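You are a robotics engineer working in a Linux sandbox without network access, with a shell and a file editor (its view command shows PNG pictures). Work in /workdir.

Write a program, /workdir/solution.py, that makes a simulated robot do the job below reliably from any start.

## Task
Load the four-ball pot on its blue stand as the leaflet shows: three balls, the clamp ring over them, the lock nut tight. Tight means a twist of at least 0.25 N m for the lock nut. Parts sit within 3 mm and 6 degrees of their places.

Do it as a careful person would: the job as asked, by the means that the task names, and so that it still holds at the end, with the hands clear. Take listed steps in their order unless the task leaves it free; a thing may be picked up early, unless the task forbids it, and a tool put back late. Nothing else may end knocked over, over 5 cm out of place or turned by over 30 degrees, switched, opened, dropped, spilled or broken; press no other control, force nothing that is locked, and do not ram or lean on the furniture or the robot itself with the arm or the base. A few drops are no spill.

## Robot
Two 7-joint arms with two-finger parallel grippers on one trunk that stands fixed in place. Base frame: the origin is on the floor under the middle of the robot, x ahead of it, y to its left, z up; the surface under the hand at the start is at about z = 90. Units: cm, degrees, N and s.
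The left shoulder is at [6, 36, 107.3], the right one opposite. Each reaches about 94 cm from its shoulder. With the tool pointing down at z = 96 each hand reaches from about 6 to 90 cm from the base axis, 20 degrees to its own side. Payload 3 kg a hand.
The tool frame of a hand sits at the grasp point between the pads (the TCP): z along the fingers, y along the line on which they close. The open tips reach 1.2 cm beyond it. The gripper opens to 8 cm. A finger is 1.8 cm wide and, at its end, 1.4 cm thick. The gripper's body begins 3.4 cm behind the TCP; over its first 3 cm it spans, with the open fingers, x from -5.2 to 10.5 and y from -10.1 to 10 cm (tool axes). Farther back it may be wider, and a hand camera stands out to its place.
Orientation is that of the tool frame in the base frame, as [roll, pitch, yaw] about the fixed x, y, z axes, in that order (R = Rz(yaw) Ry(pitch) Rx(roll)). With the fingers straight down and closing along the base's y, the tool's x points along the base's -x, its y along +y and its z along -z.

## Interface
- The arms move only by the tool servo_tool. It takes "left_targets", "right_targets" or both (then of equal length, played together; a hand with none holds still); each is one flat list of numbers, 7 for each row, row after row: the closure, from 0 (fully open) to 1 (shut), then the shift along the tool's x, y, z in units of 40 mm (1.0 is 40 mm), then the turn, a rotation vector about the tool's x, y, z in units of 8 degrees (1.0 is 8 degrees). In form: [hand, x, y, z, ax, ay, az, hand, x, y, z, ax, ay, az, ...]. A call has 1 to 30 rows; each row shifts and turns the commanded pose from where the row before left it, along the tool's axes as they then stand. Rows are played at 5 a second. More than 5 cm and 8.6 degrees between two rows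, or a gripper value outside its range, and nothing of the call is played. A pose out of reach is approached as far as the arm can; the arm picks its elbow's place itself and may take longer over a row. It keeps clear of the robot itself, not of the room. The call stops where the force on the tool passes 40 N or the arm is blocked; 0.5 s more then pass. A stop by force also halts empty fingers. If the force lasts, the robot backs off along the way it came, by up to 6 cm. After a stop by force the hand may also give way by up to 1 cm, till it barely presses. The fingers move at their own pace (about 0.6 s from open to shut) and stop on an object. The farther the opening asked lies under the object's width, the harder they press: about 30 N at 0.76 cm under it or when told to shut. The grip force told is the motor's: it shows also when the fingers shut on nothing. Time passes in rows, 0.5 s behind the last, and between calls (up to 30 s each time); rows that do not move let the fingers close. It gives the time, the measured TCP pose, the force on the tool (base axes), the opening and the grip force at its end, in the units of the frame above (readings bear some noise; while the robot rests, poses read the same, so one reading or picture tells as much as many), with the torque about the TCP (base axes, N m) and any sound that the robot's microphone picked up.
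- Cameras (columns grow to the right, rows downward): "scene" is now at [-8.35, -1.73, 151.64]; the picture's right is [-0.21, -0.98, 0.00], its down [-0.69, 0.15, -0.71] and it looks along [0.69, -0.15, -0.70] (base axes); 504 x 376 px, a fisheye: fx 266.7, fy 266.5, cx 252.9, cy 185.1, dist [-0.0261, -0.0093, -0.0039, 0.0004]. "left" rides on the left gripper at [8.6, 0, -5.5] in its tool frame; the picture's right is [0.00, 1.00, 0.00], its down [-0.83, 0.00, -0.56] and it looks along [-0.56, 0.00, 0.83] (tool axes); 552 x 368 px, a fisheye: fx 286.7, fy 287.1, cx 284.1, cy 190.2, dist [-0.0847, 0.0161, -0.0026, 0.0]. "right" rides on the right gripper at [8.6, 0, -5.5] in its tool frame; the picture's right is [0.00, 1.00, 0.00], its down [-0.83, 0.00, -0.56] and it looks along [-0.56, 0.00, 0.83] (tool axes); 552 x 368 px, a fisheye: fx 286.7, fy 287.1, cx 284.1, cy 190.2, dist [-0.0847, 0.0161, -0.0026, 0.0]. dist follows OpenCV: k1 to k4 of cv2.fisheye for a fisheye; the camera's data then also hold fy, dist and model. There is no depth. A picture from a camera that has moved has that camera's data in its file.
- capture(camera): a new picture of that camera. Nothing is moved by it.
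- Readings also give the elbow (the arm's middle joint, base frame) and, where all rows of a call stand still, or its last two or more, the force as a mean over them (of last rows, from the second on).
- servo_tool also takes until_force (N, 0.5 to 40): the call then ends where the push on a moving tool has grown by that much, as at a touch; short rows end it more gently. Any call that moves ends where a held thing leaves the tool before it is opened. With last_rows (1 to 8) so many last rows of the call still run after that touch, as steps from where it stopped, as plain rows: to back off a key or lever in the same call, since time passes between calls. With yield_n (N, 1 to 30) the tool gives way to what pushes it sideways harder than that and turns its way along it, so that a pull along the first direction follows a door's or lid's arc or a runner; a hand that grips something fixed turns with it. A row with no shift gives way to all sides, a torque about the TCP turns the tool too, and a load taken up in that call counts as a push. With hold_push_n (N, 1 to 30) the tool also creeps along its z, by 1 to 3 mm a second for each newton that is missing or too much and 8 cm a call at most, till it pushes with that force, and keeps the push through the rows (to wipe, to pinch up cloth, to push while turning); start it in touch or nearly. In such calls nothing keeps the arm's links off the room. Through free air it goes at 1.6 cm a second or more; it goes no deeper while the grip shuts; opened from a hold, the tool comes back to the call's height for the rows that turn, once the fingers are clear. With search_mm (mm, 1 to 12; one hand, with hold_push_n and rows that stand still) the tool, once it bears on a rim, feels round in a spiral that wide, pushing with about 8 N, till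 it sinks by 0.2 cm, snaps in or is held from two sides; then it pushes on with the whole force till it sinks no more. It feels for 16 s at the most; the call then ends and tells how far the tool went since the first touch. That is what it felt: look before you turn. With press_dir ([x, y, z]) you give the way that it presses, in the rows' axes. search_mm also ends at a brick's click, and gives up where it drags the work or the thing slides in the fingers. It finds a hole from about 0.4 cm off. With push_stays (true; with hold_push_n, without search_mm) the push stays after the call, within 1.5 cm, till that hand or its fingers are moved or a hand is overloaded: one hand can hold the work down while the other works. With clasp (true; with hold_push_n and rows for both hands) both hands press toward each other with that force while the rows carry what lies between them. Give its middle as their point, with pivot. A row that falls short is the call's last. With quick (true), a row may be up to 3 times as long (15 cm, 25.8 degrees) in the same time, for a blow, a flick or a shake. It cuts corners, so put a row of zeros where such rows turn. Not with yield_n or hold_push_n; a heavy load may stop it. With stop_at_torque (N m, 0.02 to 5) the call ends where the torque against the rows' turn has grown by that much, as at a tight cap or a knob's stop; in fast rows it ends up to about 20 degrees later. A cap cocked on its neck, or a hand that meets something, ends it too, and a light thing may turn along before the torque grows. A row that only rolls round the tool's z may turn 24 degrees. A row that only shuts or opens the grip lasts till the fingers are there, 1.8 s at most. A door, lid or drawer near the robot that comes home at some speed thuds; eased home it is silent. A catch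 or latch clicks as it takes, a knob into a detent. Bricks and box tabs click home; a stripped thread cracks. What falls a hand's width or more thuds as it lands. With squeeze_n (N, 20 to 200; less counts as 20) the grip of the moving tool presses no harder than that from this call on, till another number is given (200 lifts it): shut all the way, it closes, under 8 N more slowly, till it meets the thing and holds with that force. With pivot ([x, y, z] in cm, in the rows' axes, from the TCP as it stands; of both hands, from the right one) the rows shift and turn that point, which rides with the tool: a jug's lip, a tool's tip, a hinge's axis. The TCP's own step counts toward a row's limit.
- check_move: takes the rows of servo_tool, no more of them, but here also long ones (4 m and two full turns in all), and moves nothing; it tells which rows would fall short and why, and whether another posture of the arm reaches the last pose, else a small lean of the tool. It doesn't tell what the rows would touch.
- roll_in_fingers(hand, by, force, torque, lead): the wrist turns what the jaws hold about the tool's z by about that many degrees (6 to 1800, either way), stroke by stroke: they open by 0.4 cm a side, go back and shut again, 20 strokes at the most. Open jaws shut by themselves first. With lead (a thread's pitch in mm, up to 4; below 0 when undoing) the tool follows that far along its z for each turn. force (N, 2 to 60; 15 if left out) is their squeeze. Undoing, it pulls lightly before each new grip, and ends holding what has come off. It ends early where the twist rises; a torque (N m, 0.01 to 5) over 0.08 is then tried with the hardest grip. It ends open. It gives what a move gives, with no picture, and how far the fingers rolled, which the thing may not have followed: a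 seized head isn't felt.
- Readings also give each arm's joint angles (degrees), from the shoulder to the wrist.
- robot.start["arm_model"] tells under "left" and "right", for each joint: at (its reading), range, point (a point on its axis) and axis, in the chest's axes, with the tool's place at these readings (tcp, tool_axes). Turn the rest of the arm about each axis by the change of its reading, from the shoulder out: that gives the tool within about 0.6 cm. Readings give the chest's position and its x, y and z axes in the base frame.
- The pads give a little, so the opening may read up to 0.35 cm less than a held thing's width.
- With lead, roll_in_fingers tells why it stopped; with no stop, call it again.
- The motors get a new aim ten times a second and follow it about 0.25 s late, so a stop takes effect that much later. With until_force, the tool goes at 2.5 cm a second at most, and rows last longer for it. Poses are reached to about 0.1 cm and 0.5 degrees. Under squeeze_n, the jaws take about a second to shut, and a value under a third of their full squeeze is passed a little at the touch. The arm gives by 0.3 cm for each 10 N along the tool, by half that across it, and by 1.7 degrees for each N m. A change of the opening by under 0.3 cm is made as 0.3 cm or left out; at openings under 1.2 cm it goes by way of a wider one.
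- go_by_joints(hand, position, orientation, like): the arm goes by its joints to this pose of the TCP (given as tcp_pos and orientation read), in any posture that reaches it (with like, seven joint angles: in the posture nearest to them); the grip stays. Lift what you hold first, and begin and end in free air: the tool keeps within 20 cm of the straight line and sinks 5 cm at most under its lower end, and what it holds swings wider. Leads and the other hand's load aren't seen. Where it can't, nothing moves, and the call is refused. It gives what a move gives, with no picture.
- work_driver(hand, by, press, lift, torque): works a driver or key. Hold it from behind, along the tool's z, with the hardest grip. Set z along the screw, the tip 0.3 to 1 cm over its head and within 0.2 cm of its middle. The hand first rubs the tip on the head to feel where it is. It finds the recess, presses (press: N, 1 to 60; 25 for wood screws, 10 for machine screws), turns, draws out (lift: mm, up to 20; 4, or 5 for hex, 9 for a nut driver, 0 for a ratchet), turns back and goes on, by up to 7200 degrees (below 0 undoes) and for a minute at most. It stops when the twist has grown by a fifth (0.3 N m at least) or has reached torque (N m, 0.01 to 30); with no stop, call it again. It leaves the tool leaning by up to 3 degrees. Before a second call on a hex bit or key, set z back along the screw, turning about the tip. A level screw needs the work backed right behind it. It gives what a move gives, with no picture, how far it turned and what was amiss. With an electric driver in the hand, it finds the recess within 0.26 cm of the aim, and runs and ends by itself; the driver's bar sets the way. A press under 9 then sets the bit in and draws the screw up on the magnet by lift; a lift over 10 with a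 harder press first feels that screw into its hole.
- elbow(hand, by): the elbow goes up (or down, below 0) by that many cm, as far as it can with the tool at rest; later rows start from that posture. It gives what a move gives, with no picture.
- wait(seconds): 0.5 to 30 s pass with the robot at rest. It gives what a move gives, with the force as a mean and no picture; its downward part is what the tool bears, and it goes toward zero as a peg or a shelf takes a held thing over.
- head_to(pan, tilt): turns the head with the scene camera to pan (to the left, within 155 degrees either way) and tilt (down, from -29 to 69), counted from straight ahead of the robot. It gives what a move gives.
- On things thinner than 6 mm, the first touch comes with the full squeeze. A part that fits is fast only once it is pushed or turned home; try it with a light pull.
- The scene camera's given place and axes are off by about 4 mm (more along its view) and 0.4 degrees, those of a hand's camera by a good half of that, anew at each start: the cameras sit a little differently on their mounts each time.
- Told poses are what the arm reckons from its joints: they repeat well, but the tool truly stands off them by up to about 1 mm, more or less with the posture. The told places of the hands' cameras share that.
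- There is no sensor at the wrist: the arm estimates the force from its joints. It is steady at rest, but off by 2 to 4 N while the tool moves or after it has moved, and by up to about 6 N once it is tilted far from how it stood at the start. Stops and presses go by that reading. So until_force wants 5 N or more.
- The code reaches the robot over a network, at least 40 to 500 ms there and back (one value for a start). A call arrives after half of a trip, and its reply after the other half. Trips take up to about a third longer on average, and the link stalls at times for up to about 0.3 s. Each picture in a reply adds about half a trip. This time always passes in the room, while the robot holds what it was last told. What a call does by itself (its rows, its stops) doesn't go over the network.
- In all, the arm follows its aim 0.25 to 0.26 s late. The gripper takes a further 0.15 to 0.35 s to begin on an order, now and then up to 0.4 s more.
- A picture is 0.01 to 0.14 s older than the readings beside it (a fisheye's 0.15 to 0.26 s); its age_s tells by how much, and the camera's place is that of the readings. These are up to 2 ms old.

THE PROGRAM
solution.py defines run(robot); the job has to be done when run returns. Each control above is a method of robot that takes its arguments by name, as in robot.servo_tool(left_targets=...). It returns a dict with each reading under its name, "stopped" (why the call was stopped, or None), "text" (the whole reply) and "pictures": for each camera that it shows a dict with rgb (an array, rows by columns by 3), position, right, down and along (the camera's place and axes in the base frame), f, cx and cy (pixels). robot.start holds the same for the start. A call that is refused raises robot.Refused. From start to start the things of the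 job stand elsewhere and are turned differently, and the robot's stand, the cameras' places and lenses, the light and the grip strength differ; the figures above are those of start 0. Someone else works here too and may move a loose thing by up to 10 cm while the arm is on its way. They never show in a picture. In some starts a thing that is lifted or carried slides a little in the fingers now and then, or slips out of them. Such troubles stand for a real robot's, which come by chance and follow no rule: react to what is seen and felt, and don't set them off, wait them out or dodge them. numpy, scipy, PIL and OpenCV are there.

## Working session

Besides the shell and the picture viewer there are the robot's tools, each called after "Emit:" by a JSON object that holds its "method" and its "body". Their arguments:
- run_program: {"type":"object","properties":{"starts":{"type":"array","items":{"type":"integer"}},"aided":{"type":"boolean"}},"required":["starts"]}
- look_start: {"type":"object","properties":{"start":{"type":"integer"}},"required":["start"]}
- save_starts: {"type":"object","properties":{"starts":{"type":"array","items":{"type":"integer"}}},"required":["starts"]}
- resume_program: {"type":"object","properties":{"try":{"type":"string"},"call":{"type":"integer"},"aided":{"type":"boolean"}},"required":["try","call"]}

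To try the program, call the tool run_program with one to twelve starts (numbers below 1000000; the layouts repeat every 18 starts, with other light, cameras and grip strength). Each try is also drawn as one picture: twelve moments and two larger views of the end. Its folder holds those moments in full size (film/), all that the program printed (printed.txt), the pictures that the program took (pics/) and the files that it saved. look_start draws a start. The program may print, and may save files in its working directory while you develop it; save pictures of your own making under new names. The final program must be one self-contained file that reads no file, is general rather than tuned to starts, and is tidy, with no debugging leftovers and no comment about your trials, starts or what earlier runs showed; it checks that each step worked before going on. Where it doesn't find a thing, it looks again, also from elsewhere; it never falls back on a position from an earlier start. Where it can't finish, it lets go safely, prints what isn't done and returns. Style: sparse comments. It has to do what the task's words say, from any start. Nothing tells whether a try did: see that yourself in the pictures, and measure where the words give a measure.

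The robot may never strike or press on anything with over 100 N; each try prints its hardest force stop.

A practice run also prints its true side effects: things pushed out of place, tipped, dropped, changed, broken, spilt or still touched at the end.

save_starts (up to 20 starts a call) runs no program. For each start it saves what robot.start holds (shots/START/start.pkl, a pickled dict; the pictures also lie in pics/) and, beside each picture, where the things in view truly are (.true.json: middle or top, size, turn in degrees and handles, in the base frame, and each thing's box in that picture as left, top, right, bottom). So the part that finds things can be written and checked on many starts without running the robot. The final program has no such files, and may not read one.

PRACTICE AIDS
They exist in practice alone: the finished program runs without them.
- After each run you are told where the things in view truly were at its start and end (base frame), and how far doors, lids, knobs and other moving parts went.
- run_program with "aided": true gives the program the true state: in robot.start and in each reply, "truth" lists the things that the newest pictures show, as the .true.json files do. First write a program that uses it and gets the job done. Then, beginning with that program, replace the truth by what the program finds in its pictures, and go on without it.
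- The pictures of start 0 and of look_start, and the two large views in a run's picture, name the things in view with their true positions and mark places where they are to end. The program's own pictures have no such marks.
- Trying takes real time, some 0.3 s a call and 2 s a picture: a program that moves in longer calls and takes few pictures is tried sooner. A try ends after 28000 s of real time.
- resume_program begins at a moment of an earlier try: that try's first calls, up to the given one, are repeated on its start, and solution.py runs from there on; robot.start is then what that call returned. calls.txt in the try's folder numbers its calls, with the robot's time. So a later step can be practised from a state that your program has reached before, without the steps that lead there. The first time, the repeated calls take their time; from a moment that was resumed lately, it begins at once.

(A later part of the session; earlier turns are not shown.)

Emit:
{"method": "run_program", "body": {"starts": [200,201,202,203,204,205,206,207,208,209,210,211], "aided": false}}

```text
start 200: the program ran to its end; ended at 2606 s after 1759 calls; force stops 0; side effects: none; picture: runs/032_start200/film.png
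truly, at the start (base frame, cm): ball pot middle [56.6, -15.8, 91.8], turned -64.0 degrees; test ball middle [49.6, 34.5, 90.6], turned -43.0 degrees; clamp ring middle [53.3, 7.7, 91.0], turned -133.0 degrees; lock nut middle [67.1, 21.6, 91.0], turned -161.0 degrees; ball rest middle [59.0, 28.0, 91.0], turned -90.0 degrees; filter funnel middle [66.8, -34.5, 93.7], turned -90.0 degrees; yellow membrane cassette middle [57.6, -36.5, 90.5], turned -90.0 degrees; filter funnel middle [66.4, -42.0, 93.7], turned -90.0 degrees; blue membrane cassette middle [57.0, -43.0, 90.5], turned -90.0 degrees; filter funnel middle [66.0, -49.5, 93.7], turned -90.0 degrees; red membrane cassette middle [58.2, -49.5, 90.5], turned -90.0 degrees
truly, at the end (base frame, cm): ball pot middle [65.0, 4.2, 93.0], turned -90.0 degrees; clamp ring middle [64.9, 9.2, 94.7], turned -135.0 degrees; lock nut middle [64.5, 9.5, 95.5], turned -155.0 degrees; blue membrane cassette middle [57.0, -43.0, 90.5], turned -90.0 degrees; yellow membrane cassette middle [57.6, -36.5, 90.5], turned -90.0 degrees; red membrane cassette middle [58.2, -49.5, 90.5], turned -90.0 degrees; filter funnel middle [66.4, -42.0, 93.7], turned -90.0 degrees; filter funnel middle [66.0, -49.5, 93.7], turned -90.0 degrees; ball rest middle [59.0, 28.0, 91.0], turned -90.0 degrees; filter funnel middle [66.8, -34.5, 93.7], turned -90.0 degrees; computer mouse middle [43.0, 77.8, 91.9], turned -95.0 degrees
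While setting the lock nut on: the lock nut is no longer where it was seen.
While setting the lock nut on: the lock nut doesn't sit in its place.
While setting the lock nut on: the lock nut is no longer where it was seen.
While setting the lock nut on: the lock nut is no longer where it was seen.
While setting the lock nut on: the lock nut is no longer where it was seen.
While setting the lock nut on: the lock nut is no longer where it was seen.
While setting the lock nut on: the lock nut doesn't sit in its place.
While setting the lock nut on: the lock nut is no longer where it was seen.
While setting the lock nut on: the lock nut doesn't sit in its place.
While setting the lock nut on: the lock nut is no longer where it was seen.
While setting the lock nut on: the lock nut is no longer where it was seen.
While setting the lock nut on: the lock nut is no longer where it was seen.
While setting the lock nut on: the lock nut doesn't sit in its place.
While setting the lock nut on: the lock nut doesn't sit in its place.
While setting the lock nut on: the lock nut doesn't sit in its place.
While setting the lock nut on: the lock nut is no longer where it was seen.
While setting the lock nut on: the lock nut doesn't sit in its place.
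While setting the lock nut on: the lock nut is no longer where it was seen.
While setting the lock nut on: the lock nut is no longer where it was seen.
While setting the lock nut on: the lock nut is no longer where it was seen.
While setting the lock nut on: the lock nut doesn't sit in its place.
While setting the lock nut on: the lock nut is no longer where it was seen.
While setting the lock nut on: the lock nut doesn't sit in its place.
While setting the lock nut on: the lock nut is no longer where it was seen.
Not done: setting the lock nut on, tightening the lock nut

start 201: the program ran to its end; ended at 463 s after 221 calls; force stops 0; side effects: none; picture: runs/032_start201/film.png
truly, at the start (base frame, cm): ball pot middle [74.5, -36.5, 91.8], turned -33.0 degrees; test ball middle [50.5, 5.4, 90.6], turned 103.0 degrees; test ball middle [68.0, 15.1, 90.6], turned 110.0 degrees; test ball middle [72.0, -11.5, 90.6], turned -48.0 degrees; clamp ring middle [57.4, 26.7, 91.0], turned 32.0 degrees; lock nut middle [70.9, -23.9, 91.0], turned -68.0 degrees; ball rest middle [59.0, 13.0, 91.0], turned -90.0 degrees; filter funnel middle [66.8, -49.5, 93.7], turned -90.0 degrees; yellow membrane cassette middle [57.6, -51.5, 90.5], turned -90.0 degrees
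truly, at the end (base frame, cm): ball pot middle [65.0, -10.9, 93.0], turned -91.0 degrees; clamp ring middle [65.1, -6.0, 94.7], turned 29.0 degrees; lock nut middle [65.1, -6.0, 95.2], turned -86.0 degrees; computer mouse middle [43.0, 62.8, 91.9], turned -95.0 degrees; yellow membrane cassette middle [57.6, -51.5, 90.5], turned -90.0 degrees; blue membrane cassette middle [57.0, -58.0, 90.5], turned -90.0 degrees; filter funnel middle [66.8, -49.5, 93.7], turned -90.0 degrees; red membrane cassette middle [58.2, -64.5, 90.5], turned -90.0 degrees; filter funnel middle [66.4, -57.0, 93.7], turned -90.0 degrees; filter funnel middle [66.0, -64.5, 93.7], turned -90.0 degrees
The lock nut bears 0.57 N m.
Done.

start 202: the program ran to its end; ended at 616 s after 381 calls; force stops 0; side effects: none; picture: runs/032_start202/film.png
truly, at the start (base frame, cm): ball pot middle [71.9, -18.4, 91.8], turned -121.0 degrees; test ball middle [67.8, 25.3, 90.6], turned -96.0 degrees; test ball middle [72.8, 15.4, 90.6], turned -27.0 degrees; clamp ring middle [78.7, -1.9, 91.0], turned -128.0 degrees; lock nut middle [59.1, -4.6, 91.0], turned 45.0 degrees; filter funnel middle [71.8, -34.5, 93.7], turned -90.0 degrees; yellow membrane cassette middle [62.6, -36.5, 90.5], turned -90.0 degrees; ball rest middle [71.7, 29.5, 91.0], turned -96.0 degrees; filter funnel middle [71.4, -42.0, 93.7], turned -90.0 degrees; blue membrane cassette middle [62.0, -43.0, 90.5], turned -90.0 degrees; filter funnel middle [71.0, -49.5, 93.7], turned -90.0 degrees; red membrane cassette middle [63.2, -49.5, 90.5], turned -90.0 degrees
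truly, at the end (base frame, cm): ball pot middle [70.1, 4.2, 93.0], turned -90.0 degrees; clamp ring middle [78.7, -1.9, 91.0], turned -128.0 degrees; lock nut middle [59.1, -4.6, 91.0], turned 45.0 degrees; blue membrane cassette middle [62.0, -43.0, 90.5], turned -90.0 degrees; yellow membrane cassette middle [62.6, -36.5, 90.5], turned -90.0 degrees; red membrane cassette middle [63.2, -49.5, 90.5], turned -90.0 degrees; filter funnel middle [71.0, -49.5, 93.7], turned -90.0 degrees; filter funnel middle [71.4, -42.0, 93.7], turned -90.0 degrees; filter funnel middle [71.8, -34.5, 93.7], turned -90.0 degrees; computer mouse middle [48.0, 77.8, 91.9], turned -95.0 degrees
While loading the balls: the ball has slipped out of the fingers.
While loading the balls: no ball lies where one was seen.
While loading the balls: no ball is found that can be taken.
While loading the balls: no ball lies where one was seen.
While loading the balls: no ball lies where one was seen.
While loading the balls: no ball is found that can be taken.
Not done: loading the balls, fitting the clamp ring, setting the lock nut on, tightening the lock nut

start 203: the program ran to its end; ended at 638 s after 282 calls; force stops 0; side effects: none; picture: runs/032_start203/film.png
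truly, at the start (base frame, cm): ball pot middle [70.1, -21.6, 91.8], turned 37.0 degrees; test ball middle [69.3, 21.3, 90.6], turned -171.0 degrees; test ball middle [49.7, 17.2, 90.6], turned 54.0 degrees; test ball middle [53.2, 4.2, 90.6], turned -76.0 degrees; clamp ring middle [69.6, 12.7, 91.0], turned 90.0 degrees; lock nut middle [51.6, -26.3, 91.0], turned 167.0 degrees; ball rest middle [59.0, 18.0, 91.0], turned -90.0 degrees; filter funnel middle [66.8, -44.5, 93.7], turned -90.0 degrees; yellow membrane cassette middle [57.6, -46.5, 90.5], turned -90.0 degrees; filter funnel middle [66.4, -52.0, 93.7], turned -90.0 degrees; blue membrane cassette middle [57.0, -53.0, 90.5], turned -90.0 degrees; filter funnel middle [66.0, -59.5, 93.7], turned -90.0 degrees; four-ball pot leaflet middle [94.7, 4.0, 103.3], turned -106.0 degrees
truly, at the end (base frame, cm): ball pot middle [65.0, -5.9, 93.0], turned -91.0 degrees; clamp ring middle [65.1, -1.0, 94.7], turned 88.0 degrees; lock nut middle [65.1, -1.0, 95.2], turned 166.0 degrees; yellow membrane cassette middle [57.6, -46.5, 90.5], turned -90.0 degrees; blue membrane cassette middle [57.0, -53.0, 90.5], turned -90.0 degrees; red membrane cassette middle [58.2, -59.5, 90.5], turned -90.0 degrees; filter funnel middle [66.8, -44.5, 93.7], turned -90.0 degrees; filter funnel middle [66.4, -52.0, 93.7], turned -90.0 degrees; filter funnel middle [66.0, -59.5, 93.7], turned -90.0 degrees; ball rest middle [59.0, 18.0, 91.0], turned -90.0 degrees
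While seating the pot: the pot is no longer where it was seen.
The lock nut bears 0.51 N m.
Done.

start 204: the program ran to its end; ended at 615 s after 296 calls; force stops 0; side effects: none; picture: runs/032_start204/film.png
truly, at the start (base frame, cm): ball pot middle [58.4, -26.8, 91.8], turned -159.0 degrees; test ball middle [68.9, -21.7, 90.6], turned 11.0 degrees; test ball middle [69.3, -4.7, 90.6], turned -54.0 degrees; clamp ring middle [66.7, 21.9, 91.0], turned 78.0 degrees; lock nut middle [72.4, -37.8, 91.0], turned -152.0 degrees; ball rest middle [69.0, 8.0, 91.0], turned -90.0 degrees; filter funnel middle [76.8, -54.5, 93.7], turned -90.0 degrees; yellow membrane cassette middle [67.6, -56.5, 90.5], turned -90.0 degrees
truly, at the end (base frame, cm): ball pot middle [75.0, -15.9, 93.0], turned -91.0 degrees; clamp ring middle [75.1, -11.0, 94.7], turned 72.0 degrees; lock nut middle [75.1, -11.0, 95.2], turned -168.0 degrees; computer mouse middle [53.0, 57.8, 91.9], turned -95.0 degrees; yellow membrane cassette middle [67.6, -56.5, 90.5], turned -90.0 degrees; blue membrane cassette middle [67.0, -63.0, 90.5], turned -90.0 degrees
While setting the lock nut on: the lock nut has slipped out of the fingers.
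The lock nut bears 0.64 N m.
Done.

start 205: the program ran to its end; ended at 419 s after 207 calls; force stops 0; side effects: none; picture: runs/032_start205/film.png
truly, at the start (base frame, cm): ball pot middle [42.9, 2.7, 91.8], turned -101.0 degrees; test ball middle [66.8, 22.1, 90.6], turned -129.0 degrees; test ball middle [67.5, 35.1, 90.6], turned -39.0 degrees; clamp ring middle [73.4, 30.6, 91.0], turned -55.0 degrees; lock nut middle [75.0, 11.2, 91.0], turned -174.0 degrees; ball rest middle [59.0, 33.0, 91.0], turned -90.0 degrees; filter funnel middle [66.8, -29.5, 93.7], turned -90.0 degrees; yellow membrane cassette middle [57.6, -31.5, 90.5], turned -90.0 degrees
truly, at the end (base frame, cm): ball pot middle [65.0, 9.1, 93.0], turned -91.0 degrees; test ball middle [65.3, 13.3, 93.8], turned -144.0 degrees; clamp ring middle [65.1, 14.0, 94.7], turned -55.0 degrees; lock nut middle [65.1, 14.0, 95.2], turned 170.0 degrees; blue membrane cassette middle [57.0, -38.0, 90.5], turned -90.0 degrees; red membrane cassette middle [58.2, -44.5, 90.5], turned -90.0 degrees; yellow membrane cassette middle [57.6, -31.5, 90.5], turned -90.0 degrees; ball rest middle [59.0, 33.0, 91.0], turned -90.0 degrees; filter funnel middle [66.0, -44.5, 93.7], turned -90.0 degrees; filter funnel middle [66.4, -37.0, 93.7], turned -90.0 degrees; filter funnel middle [66.8, -29.5, 93.7], turned -90.0 degrees; filter manifold middle [66.0, -67.0, 93.7], turned -90.0 degrees
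The lock nut bears 0.56 N m.
Done.

start 206: the program ran to its end; ended at 505 s after 221 calls; force stops 0; side effects: none; picture: runs/032_start206/film.png
truly, at the start (base frame, cm): ball pot middle [50.8, -19.3, 91.8], turned -176.0 degrees; test ball middle [58.2, 22.4, 90.6], turned 28.0 degrees; test ball middle [61.3, 29.0, 90.6], turned 40.0 degrees; test ball middle [67.2, -1.4, 90.6], turned 163.0 degrees; clamp ring middle [67.1, 13.8, 91.0], turned -65.0 degrees; lock nut middle [62.9, -28.1, 91.0], turned 7.0 degrees; ball rest middle [54.0, 18.0, 91.0], turned -90.0 degrees; filter funnel middle [61.8, -44.5, 93.7], turned -90.0 degrees; yellow membrane cassette middle [52.6, -46.5, 90.5], turned -90.0 degrees; filter funnel middle [61.4, -52.0, 93.7], turned -90.0 degrees; blue membrane cassette middle [52.0, -53.0, 90.5], turned -90.0 degrees
truly, at the end (base frame, cm): ball pot middle [60.0, -5.8, 93.0], turned -91.0 degrees; clamp ring middle [60.0, -1.0, 94.7], turned -67.0 degrees; lock nut middle [60.1, -1.0, 95.2], turned -9.0 degrees; yellow membrane cassette middle [52.6, -46.5, 90.5], turned -90.0 degrees; blue membrane cassette middle [52.0, -53.0, 90.5], turned -90.0 degrees; filter funnel middle [61.8, -44.5, 93.7], turned -90.0 degrees; filter funnel middle [61.4, -52.0, 93.7], turned -90.0 degrees; red membrane cassette middle [53.2, -59.5, 90.5], turned -90.0 degrees; computer mouse middle [38.0, 67.8, 91.9], turned -95.0 degrees; filter funnel middle [61.0, -59.5, 93.7], turned -90.0 degrees; ball rest middle [54.0, 18.0, 91.0], turned -90.0 degrees
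The lock nut bears 0.63 N m.
Done.

start 207: the program ran to its end; ended at 492 s after 225 calls; force stops 0; side effects: none; picture: runs/032_start207/film.png
truly, at the start (base frame, cm): ball pot middle [52.6, -26.5, 91.8], turned 82.0 degrees; test ball middle [69.1, -4.7, 91.8], turned 52.0 degrees; test ball middle [65.9, -14.8, 91.8], turned 170.0 degrees; test ball middle [77.2, -18.4, 90.6], turned -88.0 degrees; clamp ring middle [66.6, 22.1, 91.0], turned 172.0 degrees; lock nut middle [82.0, -37.6, 91.0], turned -3.0 degrees; filter funnel middle [66.8, -49.5, 93.7], turned -90.0 degrees; ball rest middle [59.0, 13.0, 91.0], turned -90.0 degrees; yellow membrane cassette middle [57.6, -51.5, 90.5], turned -90.0 degrees; filter funnel middle [66.4, -57.0, 93.7], turned -90.0 degrees; blue membrane cassette middle [57.0, -58.0, 90.5], turned -90.0 degrees; filter funnel middle [66.0, -64.5, 93.7], turned -90.0 degrees; red membrane cassette middle [58.2, -64.5, 90.5], turned -90.0 degrees; four-ball pot leaflet middle [90.7, -6.9, 103.3], turned -94.0 degrees
truly, at the end (base frame, cm): ball pot middle [65.0, -10.9, 93.0], turned -91.0 degrees; clamp ring middle [65.1, -6.1, 94.7], turned 172.0 degrees; lock nut middle [65.1, -6.0, 95.2], turned -18.0 degrees; computer mouse middle [43.0, 62.8, 91.9], turned -95.0 degrees; yellow membrane cassette middle [57.6, -51.5, 90.5], turned -90.0 degrees; blue membrane cassette middle [57.0, -58.0, 90.5], turned -90.0 degrees; filter funnel middle [66.8, -49.5, 93.7], turned -90.0 degrees; red membrane cassette middle [58.2, -64.5, 90.5], turned -90.0 degrees; filter funnel middle [66.4, -57.0, 93.7], turned -90.0 degrees; filter funnel middle [66.0, -64.5, 93.7], turned -90.0 degrees
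The lock nut bears 0.56 N m.
Done.

start 208: the program ran to its end; ended at 482 s after 209 calls; force stops 0; side effects: none; picture: runs/032_start208/film.png
truly, at the start (base frame, cm): ball pot middle [45.1, -10.9, 91.8], turned -156.0 degrees; test ball middle [67.5, 13.5, 90.6], turned -58.0 degrees; test ball middle [47.0, 12.4, 90.6], turned -145.0 degrees; clamp ring middle [42.1, 3.2, 91.0], turned 93.0 degrees; lock nut middle [70.2, 7.4, 91.0], turned -75.0 degrees; ball rest middle [54.0, 23.0, 91.0], turned -90.0 degrees; filter funnel middle [61.8, -39.5, 93.7], turned -90.0 degrees; yellow membrane cassette middle [52.6, -41.5, 90.5], turned -90.0 degrees; filter funnel middle [61.4, -47.0, 93.7], turned -90.0 degrees; four-ball pot leaflet middle [87.5, 9.8, 103.3], turned -94.0 degrees; blue membrane cassette middle [52.0, -48.0, 90.5], turned -90.0 degrees
truly, at the end (base frame, cm): ball pot middle [60.0, -0.9, 93.0], turned -91.0 degrees; test ball middle [60.0, 3.2, 93.8], turned 46.0 degrees; clamp ring middle [60.1, 4.0, 94.7], turned 93.0 degrees; lock nut middle [60.1, 4.0, 95.2], turned -93.0 degrees; blue membrane cassette middle [52.0, -48.0, 90.5], turned -90.0 degrees; yellow membrane cassette middle [52.6, -41.5, 90.5], turned -90.0 degrees; red membrane cassette middle [53.2, -54.5, 90.5], turned -90.0 degrees; filter funnel middle [61.4, -47.0, 93.7], turned -90.0 degrees; filter funnel middle [61.8, -39.5, 93.7], turned -90.0 degrees; filter funnel middle [61.0, -54.5, 93.7], turned -90.0 degrees; ball rest middle [54.0, 23.0, 91.0], turned -90.0 degrees; computer mouse middle [38.0, 72.8, 91.9], turned -95.0 degrees
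The lock nut bears 0.67 N m.
Done.

start 209: the program ran to its end; ended at 533 s after 218 calls; force stops 0; side effects: none; picture: runs/032_start209/film.png
truly, at the start (base frame, cm): ball pot middle [53.7, -19.2, 91.8], turned -62.0 degrees; test ball middle [67.0, 26.5, 90.6], turned -55.0 degrees; test ball middle [73.1, 3.8, 90.6], turned 97.0 degrees; test ball middle [55.8, 15.4, 90.6], turned -46.0 degrees; clamp ring middle [71.0, 13.0, 91.0], turned 111.0 degrees; lock nut middle [44.9, 0.5, 91.0], turned -41.0 degrees; ball rest middle [54.0, 23.0, 91.0], turned -90.0 degrees; filter funnel middle [61.8, -39.5, 93.7], turned -90.0 degrees; yellow membrane cassette middle [52.6, -41.5, 90.5], turned -90.0 degrees; filter funnel middle [61.4, -47.0, 93.7], turned -90.0 degrees; blue membrane cassette middle [52.0, -48.0, 90.5], turned -90.0 degrees; filter funnel middle [61.0, -54.5, 93.7], turned -90.0 degrees; red membrane cassette middle [53.2, -54.5, 90.5], turned -90.0 degrees
truly, at the end (base frame, cm): ball pot middle [60.0, -0.8, 93.0], turned -91.0 degrees; test ball middle [59.9, 3.3, 93.8], turned 96.0 degrees; clamp ring middle [60.1, 4.0, 94.7], turned 111.0 degrees; lock nut middle [60.1, 4.0, 95.2], turned -58.0 degrees; blue membrane cassette middle [52.0, -48.0, 90.5], turned -90.0 degrees; yellow membrane cassette middle [52.6, -41.5, 90.5], turned -90.0 degrees; red membrane cassette middle [53.2, -54.5, 90.5], turned -90.0 degrees; filter funnel middle [61.4, -47.0, 93.7], turned -90.0 degrees; filter funnel middle [61.8, -39.5, 93.7], turned -90.0 degrees; filter funnel middle [61.0, -54.5, 93.7], turned -90.0 degrees; ball rest middle [54.0, 23.0, 91.0], turned -90.0 degrees; computer mouse middle [38.0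, 72.8, 91.9], turned -95.0 degrees
The lock nut bears 0.59 N m.
Done.

start 210: the program ran to its end; ended at 497 s after 226 calls; force stops 0; side effects: none; picture: runs/032_start210/film.png
truly, at the start (base frame, cm): ball pot middle [48.0, -15.6, 91.8], turned -27.0 degrees; test ball middle [60.0, 32.8, 90.6], turned -107.0 degrees; test ball middle [68.4, -4.2, 91.8], turned -79.0 degrees; clamp ring middle [74.6, -7.9, 91.0], turned -39.0 degrees; lock nut middle [71.4, -20.7, 91.0], turned 174.0 degrees; ball rest middle [59.0, 23.0, 91.0], turned -90.0 degrees; filter funnel middle [66.8, -39.5, 93.7], turned -90.0 degrees; yellow membrane cassette middle [57.6, -41.5, 90.5], turned -90.0 degrees; filter funnel middle [66.4, -47.0, 93.7], turned -90.0 degrees; blue membrane cassette middle [57.0, -48.0, 90.5], turned -90.0 degrees; filter funnel middle [66.0, -54.5, 93.7], turned -90.0 degrees; red membrane cassette middle [58.2, -54.5, 90.5], turned -90.0 degrees
truly, at the end (base frame, cm): ball pot middle [65.0, -0.9, 93.0], turned -91.0 degrees; test ball middle [65.4, 3.2, 93.8], turned -56.0 degrees; test ball middle [64.4, 3.9, 93.8], turned -129.0 degrees; clamp ring middle [65.1, 3.9, 94.7], turned -39.0 degrees; lock nut middle [65.1, 3.9, 95.2], turned 154.0 degrees; blue membrane cassette middle [57.0, -48.0, 90.5], turned -90.0 degrees; yellow membrane cassette middle [57.6, -41.5, 90.5], turned -90.0 degrees; red membrane cassette middle [58.2, -54.5, 90.5], turned -90.0 degrees; filter funnel middle [66.4, -47.0, 93.7], turned -90.0 degrees; filter funnel middle [66.8, -39.5, 93.7], turned -90.0 degrees; filter funnel middle [66.0, -54.5, 93.7], turned -90.0 degrees; computer mouse middle [43.0, 72.8, 91.9], turned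 -95.0 degrees; ball rest middle [59.0, 23.0, 91.0], turned -90.0 degrees
The lock nut bears 0.51 N m.
Done.

start 211: the program ran to its end; ended at 677 s after 321 calls; force stops 0; side effects: none; picture: runs/032_start211/film.png
truly, at the start (base frame, cm): ball pot middle [70.7, -27.2, 91.8], turned 3.0 degrees; test ball middle [54.4, 17.6, 90.6], turned -49.0 degrees; test ball middle [69.0, -4.4, 91.8], turned 171.0 degrees; test ball middle [68.8, -7.9, 91.8], turned 63.0 degrees; clamp ring middle [74.9, 26.3, 91.0], turned 8.0 degrees; lock nut middle [55.8, -9.8, 91.0], turned 119.0 degrees; filter funnel middle [71.8, -49.5, 93.7], turned -90.0 degrees; yellow membrane cassette middle [62.6, -51.5, 90.5], turned -90.0 degrees; ball rest middle [64.0, 13.0, 91.0], turned -90.0 degrees; filter funnel middle [71.4, -57.0, 93.7], turned -90.0 degrees; blue membrane cassette middle [62.0, -58.0, 90.5], turned -90.0 degrees; filter funnel middle [71.0, -64.5, 93.7], turned -90.0 degrees; red membrane cassette middle [63.2, -64.5, 90.5], turned -90.0 degrees
truly, at the end (base frame, cm): ball pot middle [70.0, -10.8, 93.0], turned -91.0 degrees; clamp ring middle [70.1, -5.9, 94.7], turned -10.0 degrees; lock nut middle [70.1, -6.0, 95.2], turned 103.0 degrees; computer mouse middle [48.0, 62.8, 91.9], turned -95.0 degrees; yellow membrane cassette middle [62.6, -51.5, 90.5], turned -90.0 degrees; blue membrane cassette middle [62.0, -58.0, 90.5], turned -90.0 degrees; filter funnel middle [71.8, -49.5, 93.7], turned -90.0 degrees; red membrane cassette middle [63.2, -64.5, 90.5], turned -90.0 degrees; filter funnel middle [71.4, -57.0, 93.7], turned -90.0 degrees
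While fitting the clamp ring: the clamp ring is no longer where it was seen.
The lock nut bears 0.58 N m.
Done.
```

View /workdir/runs/032_start200/film.png

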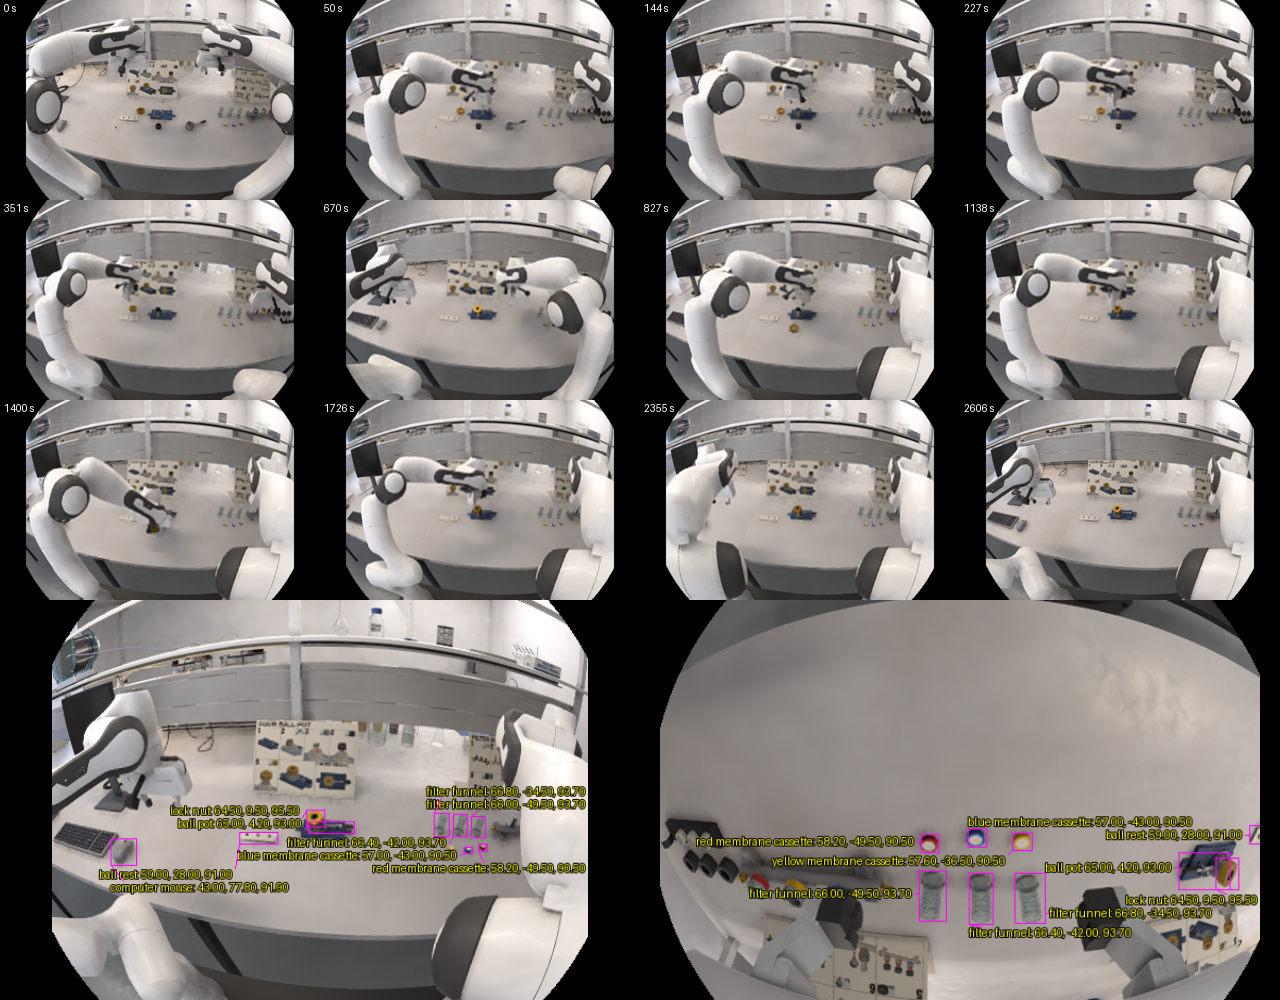

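View /workdir/runs/032_start202/film.png

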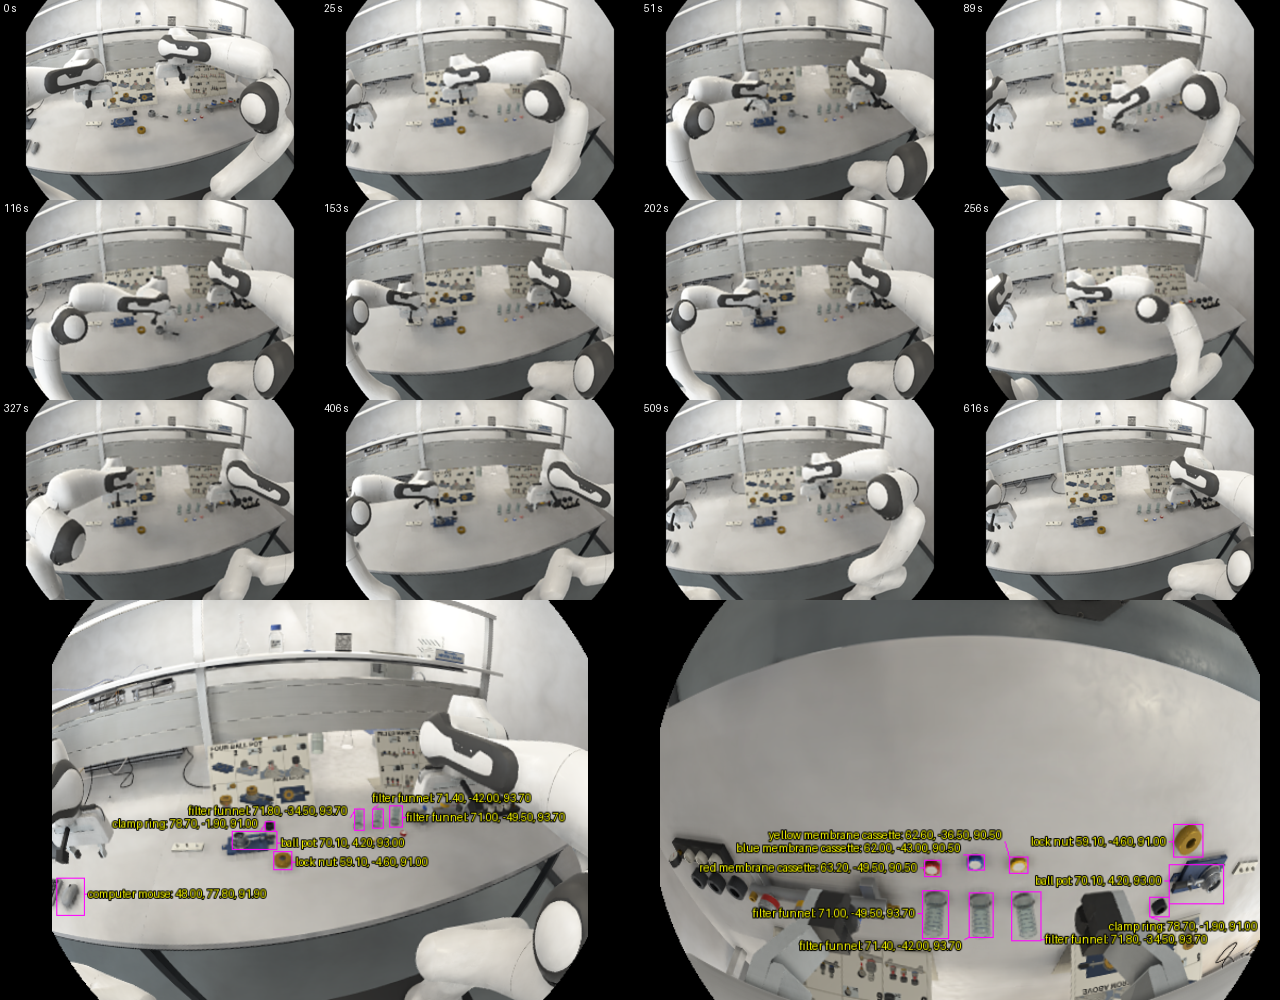

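```bash
cd /workdir && ls runs/032_start200 runs/032_start200/pics | head -30; ls runs/032_start200/pics | wc -l; cat src/hooks.txt; cat lg.sh; cat dev.py | head -80
```

```text
runs/032_start200:
calls.txt
film
film.png
pics
printed.txt
solution.py

runs/032_start200/pics:
000_left.json
000_left.png
000_right.json
000_right.png
000_scene.json
000_scene.png
006_left.json
006_left.png
008_left.json
008_left.png
011_left.json
011_left.png
013_left.json
013_left.png
018_right.json
018_right.png
020_right.json
020_right.png
023_right.json
023_right.png
025_right.json
1292


# ======== dev hooks
import pickle, time, traceback
_Q=[]; _L=[]; _D=[]; _T={}; _S={'t':0,'n':0}
def log(*a): _L.append('[%d %.0fs] '%(_S['n'],_S['t'])+' '.join(str(np.round(x,2).tolist()) if isinstance(x,(np.ndarray,float,np.floating)) else str(x) for x in a))
_print=print
def print(*a): log('PRINT',*a); _print(*a)
class _R:
    def __init__(s,r): s.r=r; s.start=r.start; s.Refused=r.Refused
    def __getattr__(s,n):
        f=getattr(s.r,n)
        def g(**k):
            o=f(**k); _S['n']+=1; _S['t']=o.get('time_s',_S['t'])
            if n=='capture': _S['pic']=o['pictures'][k['camera']]; _S['truth']=o.get('truth')
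            kk={a:b for a,b in k.items() if 'targets' not in a}
            if o.get('stopped') or n not in('servo_tool','capture') or 'search_mm' in k:
                h='left' if 'left_targets' in k or k.get('hand')=='left' else 'right'
                log('  call',n,kk,'stopped:',(o.get('stopped') or '')[:90],np.array(o[h+'_tcp_pos']),'F',o[h+'_wrist_force'],'M',o[h+'_moment'],'op',o[h+'_opening'],{a:b for a,b in o.items() if not a.startswith(('left','right','chest','head')) and a not in('text','pictures','truth','stopped','time_s') and not a.startswith('stopped')})
            if n=='servo_tool':
                h='left' if 'left_targets' in k else 'right'; q=np.array(o[h+'_joint angles']); m=s.start['arm_model'][h]['range']; m=np.array(m); near=np.minimum(q-m[:,0],m[:,1]-q)
                _Q.append((_S['n'],h,q,o[h+'_elbow'],o[h+'_tcp_pos']))
                a=_S['job'].arms[h=='right']; pp=np.array(o[h+'_tcp_pos']); ny=bearing(pp-a.shoulder)+a.side*q[6]; _S['dy']=max(_S.get('dy',0),abs(pose_of(pp,Rotation.from_euler('xyz',o[h+'_orientation'],degrees=True).as_matrix(),ny).yaw-ny))
                if near.min()<4: log('  near limit',h,q,o[h+'_elbow'])
            if o.get('sound') or 'sound' in o.get('text',''): log('  sound',[l for l in o['text'].split('\n') if 'sound' in l])
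            return o
        return g
_cap=Arm.capture
def _capture(a):
    v=_cap(a); v.rec=dict(n=_S['n'],arm=a.name,pic=_S['pic'],tool=(a.pose.p,a.pose.R),opening=a.opening,truth=_S['truth'],mount=a.mount); return v
Arm.capture=_capture
def keep(tag,views,**k): _D.append(dict(tag=tag,views=[dict(v.rec,mount=v.mount.copy()) for v in views],**k))
def tr(views,name,p):
    N={'pot':'ball pot','ball':'test ball'}.get(name,name); ts=[t for v in views[-1:] for t in (v.rec['truth'] or []) if t['name']==N]
    if not ts: return ''
    def c(t): return np.array(t['centre'])-(at(4.85*heading(t['yaw']),0) if name=='pot' else 0)
    t=min(ts,key=lambda t:apart(c(t),p)); return 'TRUE %s yaw %s tilt %s z %s'%(c(t).round(2).tolist(),t['yaw'],t['tilt'],t['foot_top_z'])
def hook(cls,name,after=None,before=None):
    f=getattr(cls,name)
    def g(s,*a,**k):
        if before: before(s,*a,**k)
        o=f(s,*a,**k)
        if after: after(s,o,*a,**k)
        return o
    setattr(cls,name,g)
def _state(j): return ['%s(%.1f,%.1f,%.1f t%.0f s%.2f l%.2f)'%(t.name.split()[-1],*t.p,t.tilt,t.support,getattr(t,'likeness',0)) for t in [*j.things.values(),*j.balls]]
hook(Job,'survey',lambda j,o,**k:log('survey',k,_state(j)[2:]))
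hook(Job,'__init__',lambda j,o,r:_S.update(job=j))
_conf=Job.confirm
def _confirm(j,t,views):
    b=t.state.copy()
    try: return _conf(j,t,views)
    finally: log('confirm',t.name,b[:4],'->',t.state[:4],'sup',float(t.support),tr(views,t.name,t.p)); keep('confirm',views,kind=type(t).__name__,state=t.state.copy(),things=[(type(x).__name__,x.state.copy()) for x in j.things.values()])
Job.confirm=_confirm
hook(Job,'take',lambda j,a,t,*x:log('took',t.name,a.name,a.pose.p,'yaw',a.pose.yaw,'lean',a.pose.lean,'op',a.opening,'offset',a.grip.offset))
hook(Job,'descend',lambda j,o,a,p,*x:log('descend',p.p,'left',float(o),'xy err',(a.pose.p-p.p)[:2]))
hook(Job,'let_go',before=lambda j,a:a.grip and log('let go',a.grip.thing.name,a.grip.thing.state,'yaw',a.pose.yaw))
def terr(views,t):
    N={'pot':'ball pot','ball':'test ball'}.get(t.name,t.name); ts=[x for v in views[-1:] for x in (v.rec['truth'] or []) if x['name']==N]
    if not ts: return ''
    c=t.to_base([4.85,0,1.8]) if t.name=='pot' else t.middle
    x=min(ts,key=lambda x:apart(x['centre'],c)); return 'TRUE-own %s yaw %s tilt %s'%((np.array(x['centre'])-c).round(2).tolist(),x['yaw'],x['tilt'])
_fit=fit
def fit(t,views,reaches=(4,2,2),moves=None,mounts=()):
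    b=t.state.copy(); o=_fit(t,views,reaches,moves,mounts)
    if moves is MOVES and reaches==(3,2,2): log('seen',t.name,'d',t.p-at(_S['job'].things[Stand].p,b[2]),t.state[3:],'sup',t.support,terr(views,t)); keep('inspect',views,kind=type(t).__name__,state=t.state.copy())
    return o
_fl=find_lie
def find_lie(n,views):
    t=_fl(n,views); log('lie',t.name,'near',n.middle.round(1),'->',t.middle,'yaw %.0f tilt %.0f sup %.2f'%(t.yaw,t.tilt,t.support),terr(views,t)); keep('lie',views,kind=type(t).__name__,state=t.state.copy(),guess=n.state.copy()); return t
_bi=balls_in
def balls_in(pot,views):
    o=_bi(pot,views); log('balls in',[np.round(p-pot.p[:2],2).tolist() for p in o]); keep('balls',views,state=pot.state.copy()); return o
_run=run
def run(robot):
    t0=time.process_time()
    try: _run(_R(robot))
    except Exception: log(traceback.format_exc()); _print(traceback.format_exc()[-600:])
    log('end cpu',time.process_time()-t0,'yaw guess off',_S.get('dy',0))
    open('log.txt','w').write('\n'.join(_L)+'\n'); pickle.dump(_D,open('rec.pkl','wb')); pickle.dump(_Q,open('joints.pkl','wb'))
#!/bin/sh
sed -e 's/stopped in row \([0-9]*\) ([a-z]* hand): /r\1 /' -e 's/the force on the tool changed by as much as was asked; the c\?/touch/' -e "s/call servo_tool //" -e 's/ {}$//' -e 's/, /,/g' runs/$1/log.txt | cut -c1-${2:-210}
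import pickle, glob, os, sys, time
_src=''.join(open(f).read() for f in sorted(glob.glob('/workdir/src/[a-z]_*.py')))
open('/workdir/lib.py','w').write(_src)
sys.path.insert(0,'/workdir')
from lib import *
def load(i):
    d=pickle.load(open(f'/workdir/data/{i}.pkl','rb'))
    mounts={'left':np.zeros(6),'right':np.zeros(6)}
    views=[]
    for s in d['shots']:
        v=View(s['pic'],mounts[s['arm']],s['tool'],s['opening']); v.tag=s['tag']; v.arm=s['arm']; v.truth=s['truth']; v.tool=s['tool']; views.append(v)
    return d,mounts,views
def truth(views,name):
    out=[]
    for v in views:
        for t in v.truth:
            if t['name']==name and not any(apart(t['centre'],o['centre'])<.3 for o in out): out.append(t)
    return out
def tile(ims,cols,out):
    h=max(i.shape[0] for i in ims); w=max(i.shape[1] for i in ims)
    W=np.zeros((h*((len(ims)+cols-1)//cols),w*cols,3),np.uint8)
    for k,i in enumerate(ims):
        if i.ndim==2: i=np.dstack([i]*3)
        W[(k//cols)*h:(k//cols)*h+i.shape[0],(k%cols)*w:(k%cols)*w+i.shape[1]]=np.clip(i,0,255)
    cv2.imwrite(out,W[...,::-1])
def loadcal(i):
    d,m,V=load(i); st,mm=pickle.load(open(f'/workdir/data/cal{i}.pkl','rb'))
    for k in m: m[k][:]=mm[k]
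    return d,m,V,Stand(st[:3],st[3])
def overlay(v,things,centre,half=(100,80),sc=3,chan=None,found=True):
    c=v.project(np.array(centre,float)).round().astype(int); c=np.clip(c,-150,700)
    src=v.rgb if chan is None else np.dstack([np.clip(chan(v),0,255)]*3).astype(np.uint8)
    im=cv2.copyMakeBorder(src,600,600,600,600,0)[c[1]+600-half[1]:c[1]+600+half[1],c[0]+600-half[0]:c[0]+600+half[0]]
    im=cv2.resize(im,None,fx=sc,fy=sc,interpolation=cv2.INTER_CUBIC)
    def px(u): return tuple(int(a) for a in np.round((u-c+half+.5)*sc-.5))
    for t in things:
        m=edge_marks(t,v,2)
        for r in m:
            cv2.circle(im,px(v.project(t.to_base(r[:3]))),1,(255,0,0),-1)
            if found and r[7]>.5: im[np.clip(px(r[5:7])[1],0,im.shape[0]-1),np.clip(px(r[5:7])[0],0,im.shape[1]-1)]=(0,255,0)
    return im
CLS={'ball pot':'Pot','clamp ring':'Ring','lock nut':'Nut','test ball':'Ball'}
def thing_of(t):
    c=np.array(t['centre'],float); c[2]=t['foot_top_z'][0]
    if t['name']=='test ball': c[2]=round((t['centre'][2]-.6)*5)/5
    if t['name']=='ball pot': c[:2]-=4.85*heading(t['yaw'])
    return globals()[CLS[t['name']]](c,t['yaw'] if t['name']=='ball pot' else 0)
def closeups(V,name):
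    out=[]
    for v in V:
        if v.tag.endswith(name):
            ts=[t for t in v.truth if t['name']==name]
            if ts: out.append((v,thing_of(min(ts,key=lambda t:np.linalg.norm(v.project(thing_of(t).p)-v.centre)))))
    return out
def known_of(i): return [globals()[n](s[:3],s[3]) for n,s in pickle.load(open(f'/workdir/data/known{i}.pkl','rb'))]
def recs(folder):
    R=pickle.load(open(f'/workdir/runs/{folder}/rec.pkl','rb'))
    for r in R:
        vs=[]
        for s in r['views']:
            v=View(s['pic'],s['mount'],s['tool'],s['opening']); v.truth=s['truth']; v.arm=s['arm']; v.n=s['n']; v.tool=s['tool']; v.opening=s['opening']; vs.append(v)
        r['V']=vs
        if 'state' in r: r['thing']=globals()[r.get('kind','Pot')](r['state'][:3],r['state'][3],r['state'][4:])
    return R
```

```bash
cd /workdir && head -c 1500 runs/032_start200/calls.txt; echo; grep -n "" runs/032_start200/calls.txt | sed -n 150,330p | cut -c1-110 | awk 'NR%1==0' | head -190 | awk '{printf "%s | ", $0; if (NR%3==0) print ""}' | cut -c1-400
```

```text
1 2.6 s servo_tool
2 5.3 s servo_tool
3 6.3 s servo_tool
4 8.0 s servo_tool
5 8.1 s capture
6 10.1 s servo_tool
7 10.2 s capture
8 12.4 s servo_tool
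9 12.5 s capture
10 14.5 s servo_tool
11 14.5 s capture
12 15.6 s servo_tool
13 18.7 s servo_tool
14 20.5 s servo_tool
15 20.5 s capture
16 22.6 s servo_tool
17 22.6 s capture
18 24.8 s servo_tool
19 24.9 s capture
20 26.9 s servo_tool
21 26.9 s capture
22 30.0 s servo_tool
23 32.5 s servo_tool
24 32.6 s capture
25 35.2 s servo_tool
26 35.3 s capture
27 37.9 s servo_tool
28 38.0 s capture
29 39.0 s servo_tool
30 43.6 s servo_tool
31 47.2 s servo_tool
32 47.3 s capture
33 49.9 s servo_tool
34 50.0 s capture
35 52.6 s servo_tool
36 52.7 s capture
37 62.3 s servo_tool
38 66.7 s servo_tool
39 66.8 s capture
40 69.4 s servo_tool
41 69.5 s capture
42 72.1 s servo_tool
43 72.2 s capture
44 73.5 s servo_tool
45 78.0 s servo_tool
46 78.1 s capture
47 79.3 s servo_tool
48 79.4 s capture
49 81.1 s servo_tool
50 81.9 s servo_tool
51 83.2 s servo_tool
52 83.3 s capture
53 85.8 s servo_tool
54 87.6 s servo_tool
55 87.7 s capture
56 93.0 s servo_tool
57 93.8 s servo_tool
58 96.3 s servo_tool
59 97.2 s servo_tool
60 98.0 s servo_tool
61 102.4 s servo_tool
62 103.7 s servo_tool
63 105.1 s servo_tool
64 106.4 s servo_tool
65 107.7 s servo_tool
66 107.8 s capture
67 110.4 s servo_tool
68 110.5 s capture
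69 113.1 s servo_tool
70 113.2 s capture
71 116.4 s servo_tool
72 120.1 s servo_tool
73 120.2 s capture
74 121.4 s servo_tool
75 121.5 s capture
76
150:150 240.1 s servo_tool | 151:151 242.0 s servo_tool | 152:152 242.1 s capture | 
153:153 245.5 s servo_tool | 154:154 246.3 s servo_tool | 155:155 248.7 s servo_tool | 
156:156 249.5 s servo_tool | 157:157 250.2 s servo_tool | 158:158 252.2 s servo_tool | 
159:159 253.0 s servo_tool | 160:160 253.7 s servo_tool | 161:161 256.1 s servo_tool | 
162:162 256.9 s servo_tool | 163:163 257.6 s servo_tool | 164:164 259.9 s servo_tool | 
165:165 260.8 s servo_tool | 166:166 261.6 s servo_tool | 167:167 263.9 s servo_tool | 
168:168 264.7 s servo_tool | 169:169 265.4 s servo_tool | 170:170 267.8 s servo_tool | 
171:171 268.5 s servo_tool | 172:172 269.3 s servo_tool | 173:173 271.7 s servo_tool | 
174:174 272.4 s servo_tool | 175:175 273.2 s servo_tool | 176:176 275.2 s servo_tool | 
177:177 276.0 s servo_tool | 178:178 276.7 s servo_tool | 179:179 279.2 s servo_tool | 
180:180 280.0 s servo_tool | 181:181 280.7 s servo_tool | 182:182 282.9 s servo_tool | 
183:183 283.6 s servo_tool | 184:184 284.4 s servo_tool | 185:185 286.7 s servo_tool | 
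186:186 287.4 s servo_tool | 187:187 288.2 s servo_tool | 188:188 291.5 s servo_tool | 
189:189 292.7 s servo_tool | 190:190 294.0 s servo_tool | 191:191 295.9 s servo_tool | 
192:192 298.1 s servo_tool | 193:193 298.1 s capture | 194:194 300.8 s servo_tool | 
195:195 300.8 s capture | 196:196 303.4 s servo_tool | 197:197 303.5 s capture | 
198:198 305.2 s servo_tool | 199:199 308.1 s servo_tool | 200:200 308.1 s capture | 
201:201 309.4 s servo_tool | 202:202 309.4 s capture | 203:203 312.8 s servo_tool | 
204:204 313.6 s servo_tool | 205:205 314.5 s servo_tool | 206:206 316.3 s servo_tool | 
207:207 316.4 s capture | 208:208 318.4 s servo_tool | 209:209 318.4 s capture | 
210:210 320.7 s servo_tool | 211:211 320.7 s capture | 212:212 322.8 s servo_tool | 
213:213 322.8 s capture | 214:214 323.9 s servo_tool | 215:215 327.2 s servo_tool | 
216:216 328.9 s servo_tool | 217:217 329.0 s capture | 218:218 331.2 s servo_tool | 
219:219 331.2 s capture | 220:220 333.4 s servo_tool | 221:221 333.5 s capture | 
222:222 335.6 s servo_tool | 223:223 335.6 s capture | 224:224 339.7 s servo_tool | 
225:225 342.9 s servo_tool | 226:226 345.9 s servo_tool | 227:227 345.9 s capture | 
228:228 348.5 s servo_tool | 229:229 348.6 s capture | 230:230 351.2 s servo_tool | 
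231:231 351.3 s capture | 232:232 354.8 s servo_tool | 233:233 358.7 s servo_tool | 
234:234 358.8 s capture | 235:235 361.4 s servo_tool | 236:236 361.4 s capture | 
237:237 364.1 s servo_tool | 238:238 364.1 s capture | 239:239 365.8 s servo_tool | 
240:240 369.4 s servo_tool | 241:241 369.4 s capture | 242:242 370.6 s servo_tool | 
243:243 370.7 s capture | 244:244 372.1 s servo_tool | 245:245 372.9 s servo_tool | 
246:246 374.2 s servo_tool | 247:247 374.3 s capture | 248:248 376.5 s servo_tool | 
249:249 378.4 s servo_tool | 250:250 378.4 s capture | 251:251 383.2 s servo_tool | 
252:252 383.9 s servo_tool | 253:253 387.8 s servo_tool | 254:254 389.0 s servo_tool | 
255:255 390.3 s servo_tool | 256:256 391.5 s servo_tool | 257:257 393.1 s servo_tool | 
258:258 393.1 s capture | 259:259 395.8 s servo_tool | 260:260 395.8 s capture | 
261:261 398.4 s servo_tool | 262:262 398.5 s capture | 263:263 399.8 s servo_tool | 
264:264 404.1 s servo_tool | 265:265 404.2 s capture | 266:266 406.8 s servo_tool | 
267:267 406.9 s capture | 268:268 409.5 s servo_tool | 269:269 409.6 s capture | 
270:270 413.6 s servo_tool | 271:271 414.4 s servo_tool | 272:272 415.4 s servo_tool | 
273:273 417.1 s servo_tool | 274:274 417.2 s capture | 275:275 420.0 s servo_tool | 
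276:276 420.0 s capture | 277:277 423.0 s servo_tool | 278:278 423.1 s capture | 
279:279 425.9 s servo_tool | 280:280 425.9 s capture | 281:281 426.9 s servo_tool | 
282:282 430.1 s servo_tool | 283:283 431.9 s servo_tool | 284:284 431.9 s capture | 
285:285 434.2 s servo_tool | 286:286 434.2 s capture | 287:287 436.5 s servo_tool | 
288:288 436.5 s capture | 289:289 438.7 s servo_tool | 290:290 438.7 s capture | 
291:291 443.5 s servo_tool | 292:292 446.8 s servo_tool | 293:293 450.4 s servo_tool | 
294:294 450.4 s capture | 295:295 453.1 s servo_tool | 296:296 453.1 s capture | 
297:297 455.8 s servo_tool | 298:298 455.8 s capture | 299:299 459.6 s servo_tool | 
300:300 463.1 s servo_tool | 301:301 463.2 s capture | 302:302 464.4 s servo_tool | 
303:303 464.4 s capture | 304:304 468.1 s servo_tool | 305:305 468.9 s servo_tool | 
306:306 469.8 s servo_tool | 307:307 471.6 s servo_tool | 308:308 471.6 s capture | 
309:309 473.9 s servo_tool | 310:310 474.0 s capture | 311:311 476.2 s servo_tool | 
312:312 476.2 s capture | 313:313 478.4 s servo_tool | 314:314 478.5 s capture | 
315:315 481.5 s servo_tool | 316:316 481.6 s capture | 317:317 484.2 s servo_tool | 
318:318 484.2 s capture | 319:319 487.2 s servo_tool | 320:320 487.3 s capture | 
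321:321 490.3 s servo_tool | 322:322 490.3 s capture | 323:323 493.3 s servo_tool | 
324:324 493.4 s capture | 325:325 494.4 s servo_tool | 326:326 496.4 s servo_tool | 
327:327 498.1 s servo_tool | 328:328 498.2 s capture | 329:329 500.2 s servo_tool | 
330:330 500.3 s capture | 
```

```bash
cd /workdir && cat runs/032_start200/printed.txt | head -8; cat runs/032_start200/pics/006_left.json; ls runs/032_start200/pics/*.png | xargs -n1 basename | sed 's/.png//' | sort -n | head -150 | tr '\n' ' '
```

```text
While setting the lock nut on: the lock nut is no longer where it was seen.
While setting the lock nut on: the lock nut doesn't sit in its place.
While setting the lock nut on: the lock nut is no longer where it was seen.
While setting the lock nut on: the lock nut is no longer where it was seen.
While setting the lock nut on: the lock nut is no longer where it was seen.
While setting the lock nut on: the lock nut is no longer where it was seen.
While setting the lock nut on: the lock nut doesn't sit in its place.
While setting the lock nut on: the lock nut is no longer where it was seen.
{"position": [33.33, 28.09, 115.41], "right": [0.0021, 1.0, 0.0016], "down": [0.8258, -0.0026, 0.5641], "along": [0.5641, 0.0001, -0.8258], "f": 286.7, "cx": 284.1, "cy": 190.2, "fy": 287.1, "dist": [-0.0847, 0.0161, -0.0026, 0.0], "model": "fisheye", "age_s": 0.249}000_left 000_right 000_scene 006_left 008_left 011_left 013_left 018_right 020_right 023_right 025_right 029_right 032_right 034_right 039_left 042_left 044_left 048_left 051_left 053_left 057_left 059_left 064_left 067_left 081_left 084_left 086_left 090_left 092_left 107_left 109_left 111_left 115_left 117_left 131_left 134_left 136_left 139_left 141_left 155_left 157_left 160_left 163_left 165_left 168_left 171_left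 173_left 177_left 181_left 226_left 228_left 230_left 233_left 235_left 241_left 243_left 245_left 247_left 251_right 254_right 256_right 258_right 262_left 264_left 267_left 270_left 272_left 274_left 277_left 280_left 284_left 287_left 296_left 298_left 300_left 303_left 305_left 307_left 313_left 315_left 317_left 319_left 323_right 325_right 328_right 330_right 334_left 336_left 338_left 342_left 344_left 349_left 351_left 353_left 355_left 357_left 360_left 362_left 364_left 366_left 370_right 372_right 374_right 376_right 378_right 381_right 383_right 385_right 387_right 391_left 393_left 395_left 399_left 401_left 405_left 410_left 412_left 414_left 416_left 418_left 420_left 423_left 425_left 427_left 431_right 433_right 435_right 437_right 439_right 441_right 443_right 445_right 447_right 452_left 454_left 456_left 459_left 461_left 465_left 470_left 473_left 475_left 477_left 479_left 481_left 483_left 485_left 487_left 491_right 493_right 
```

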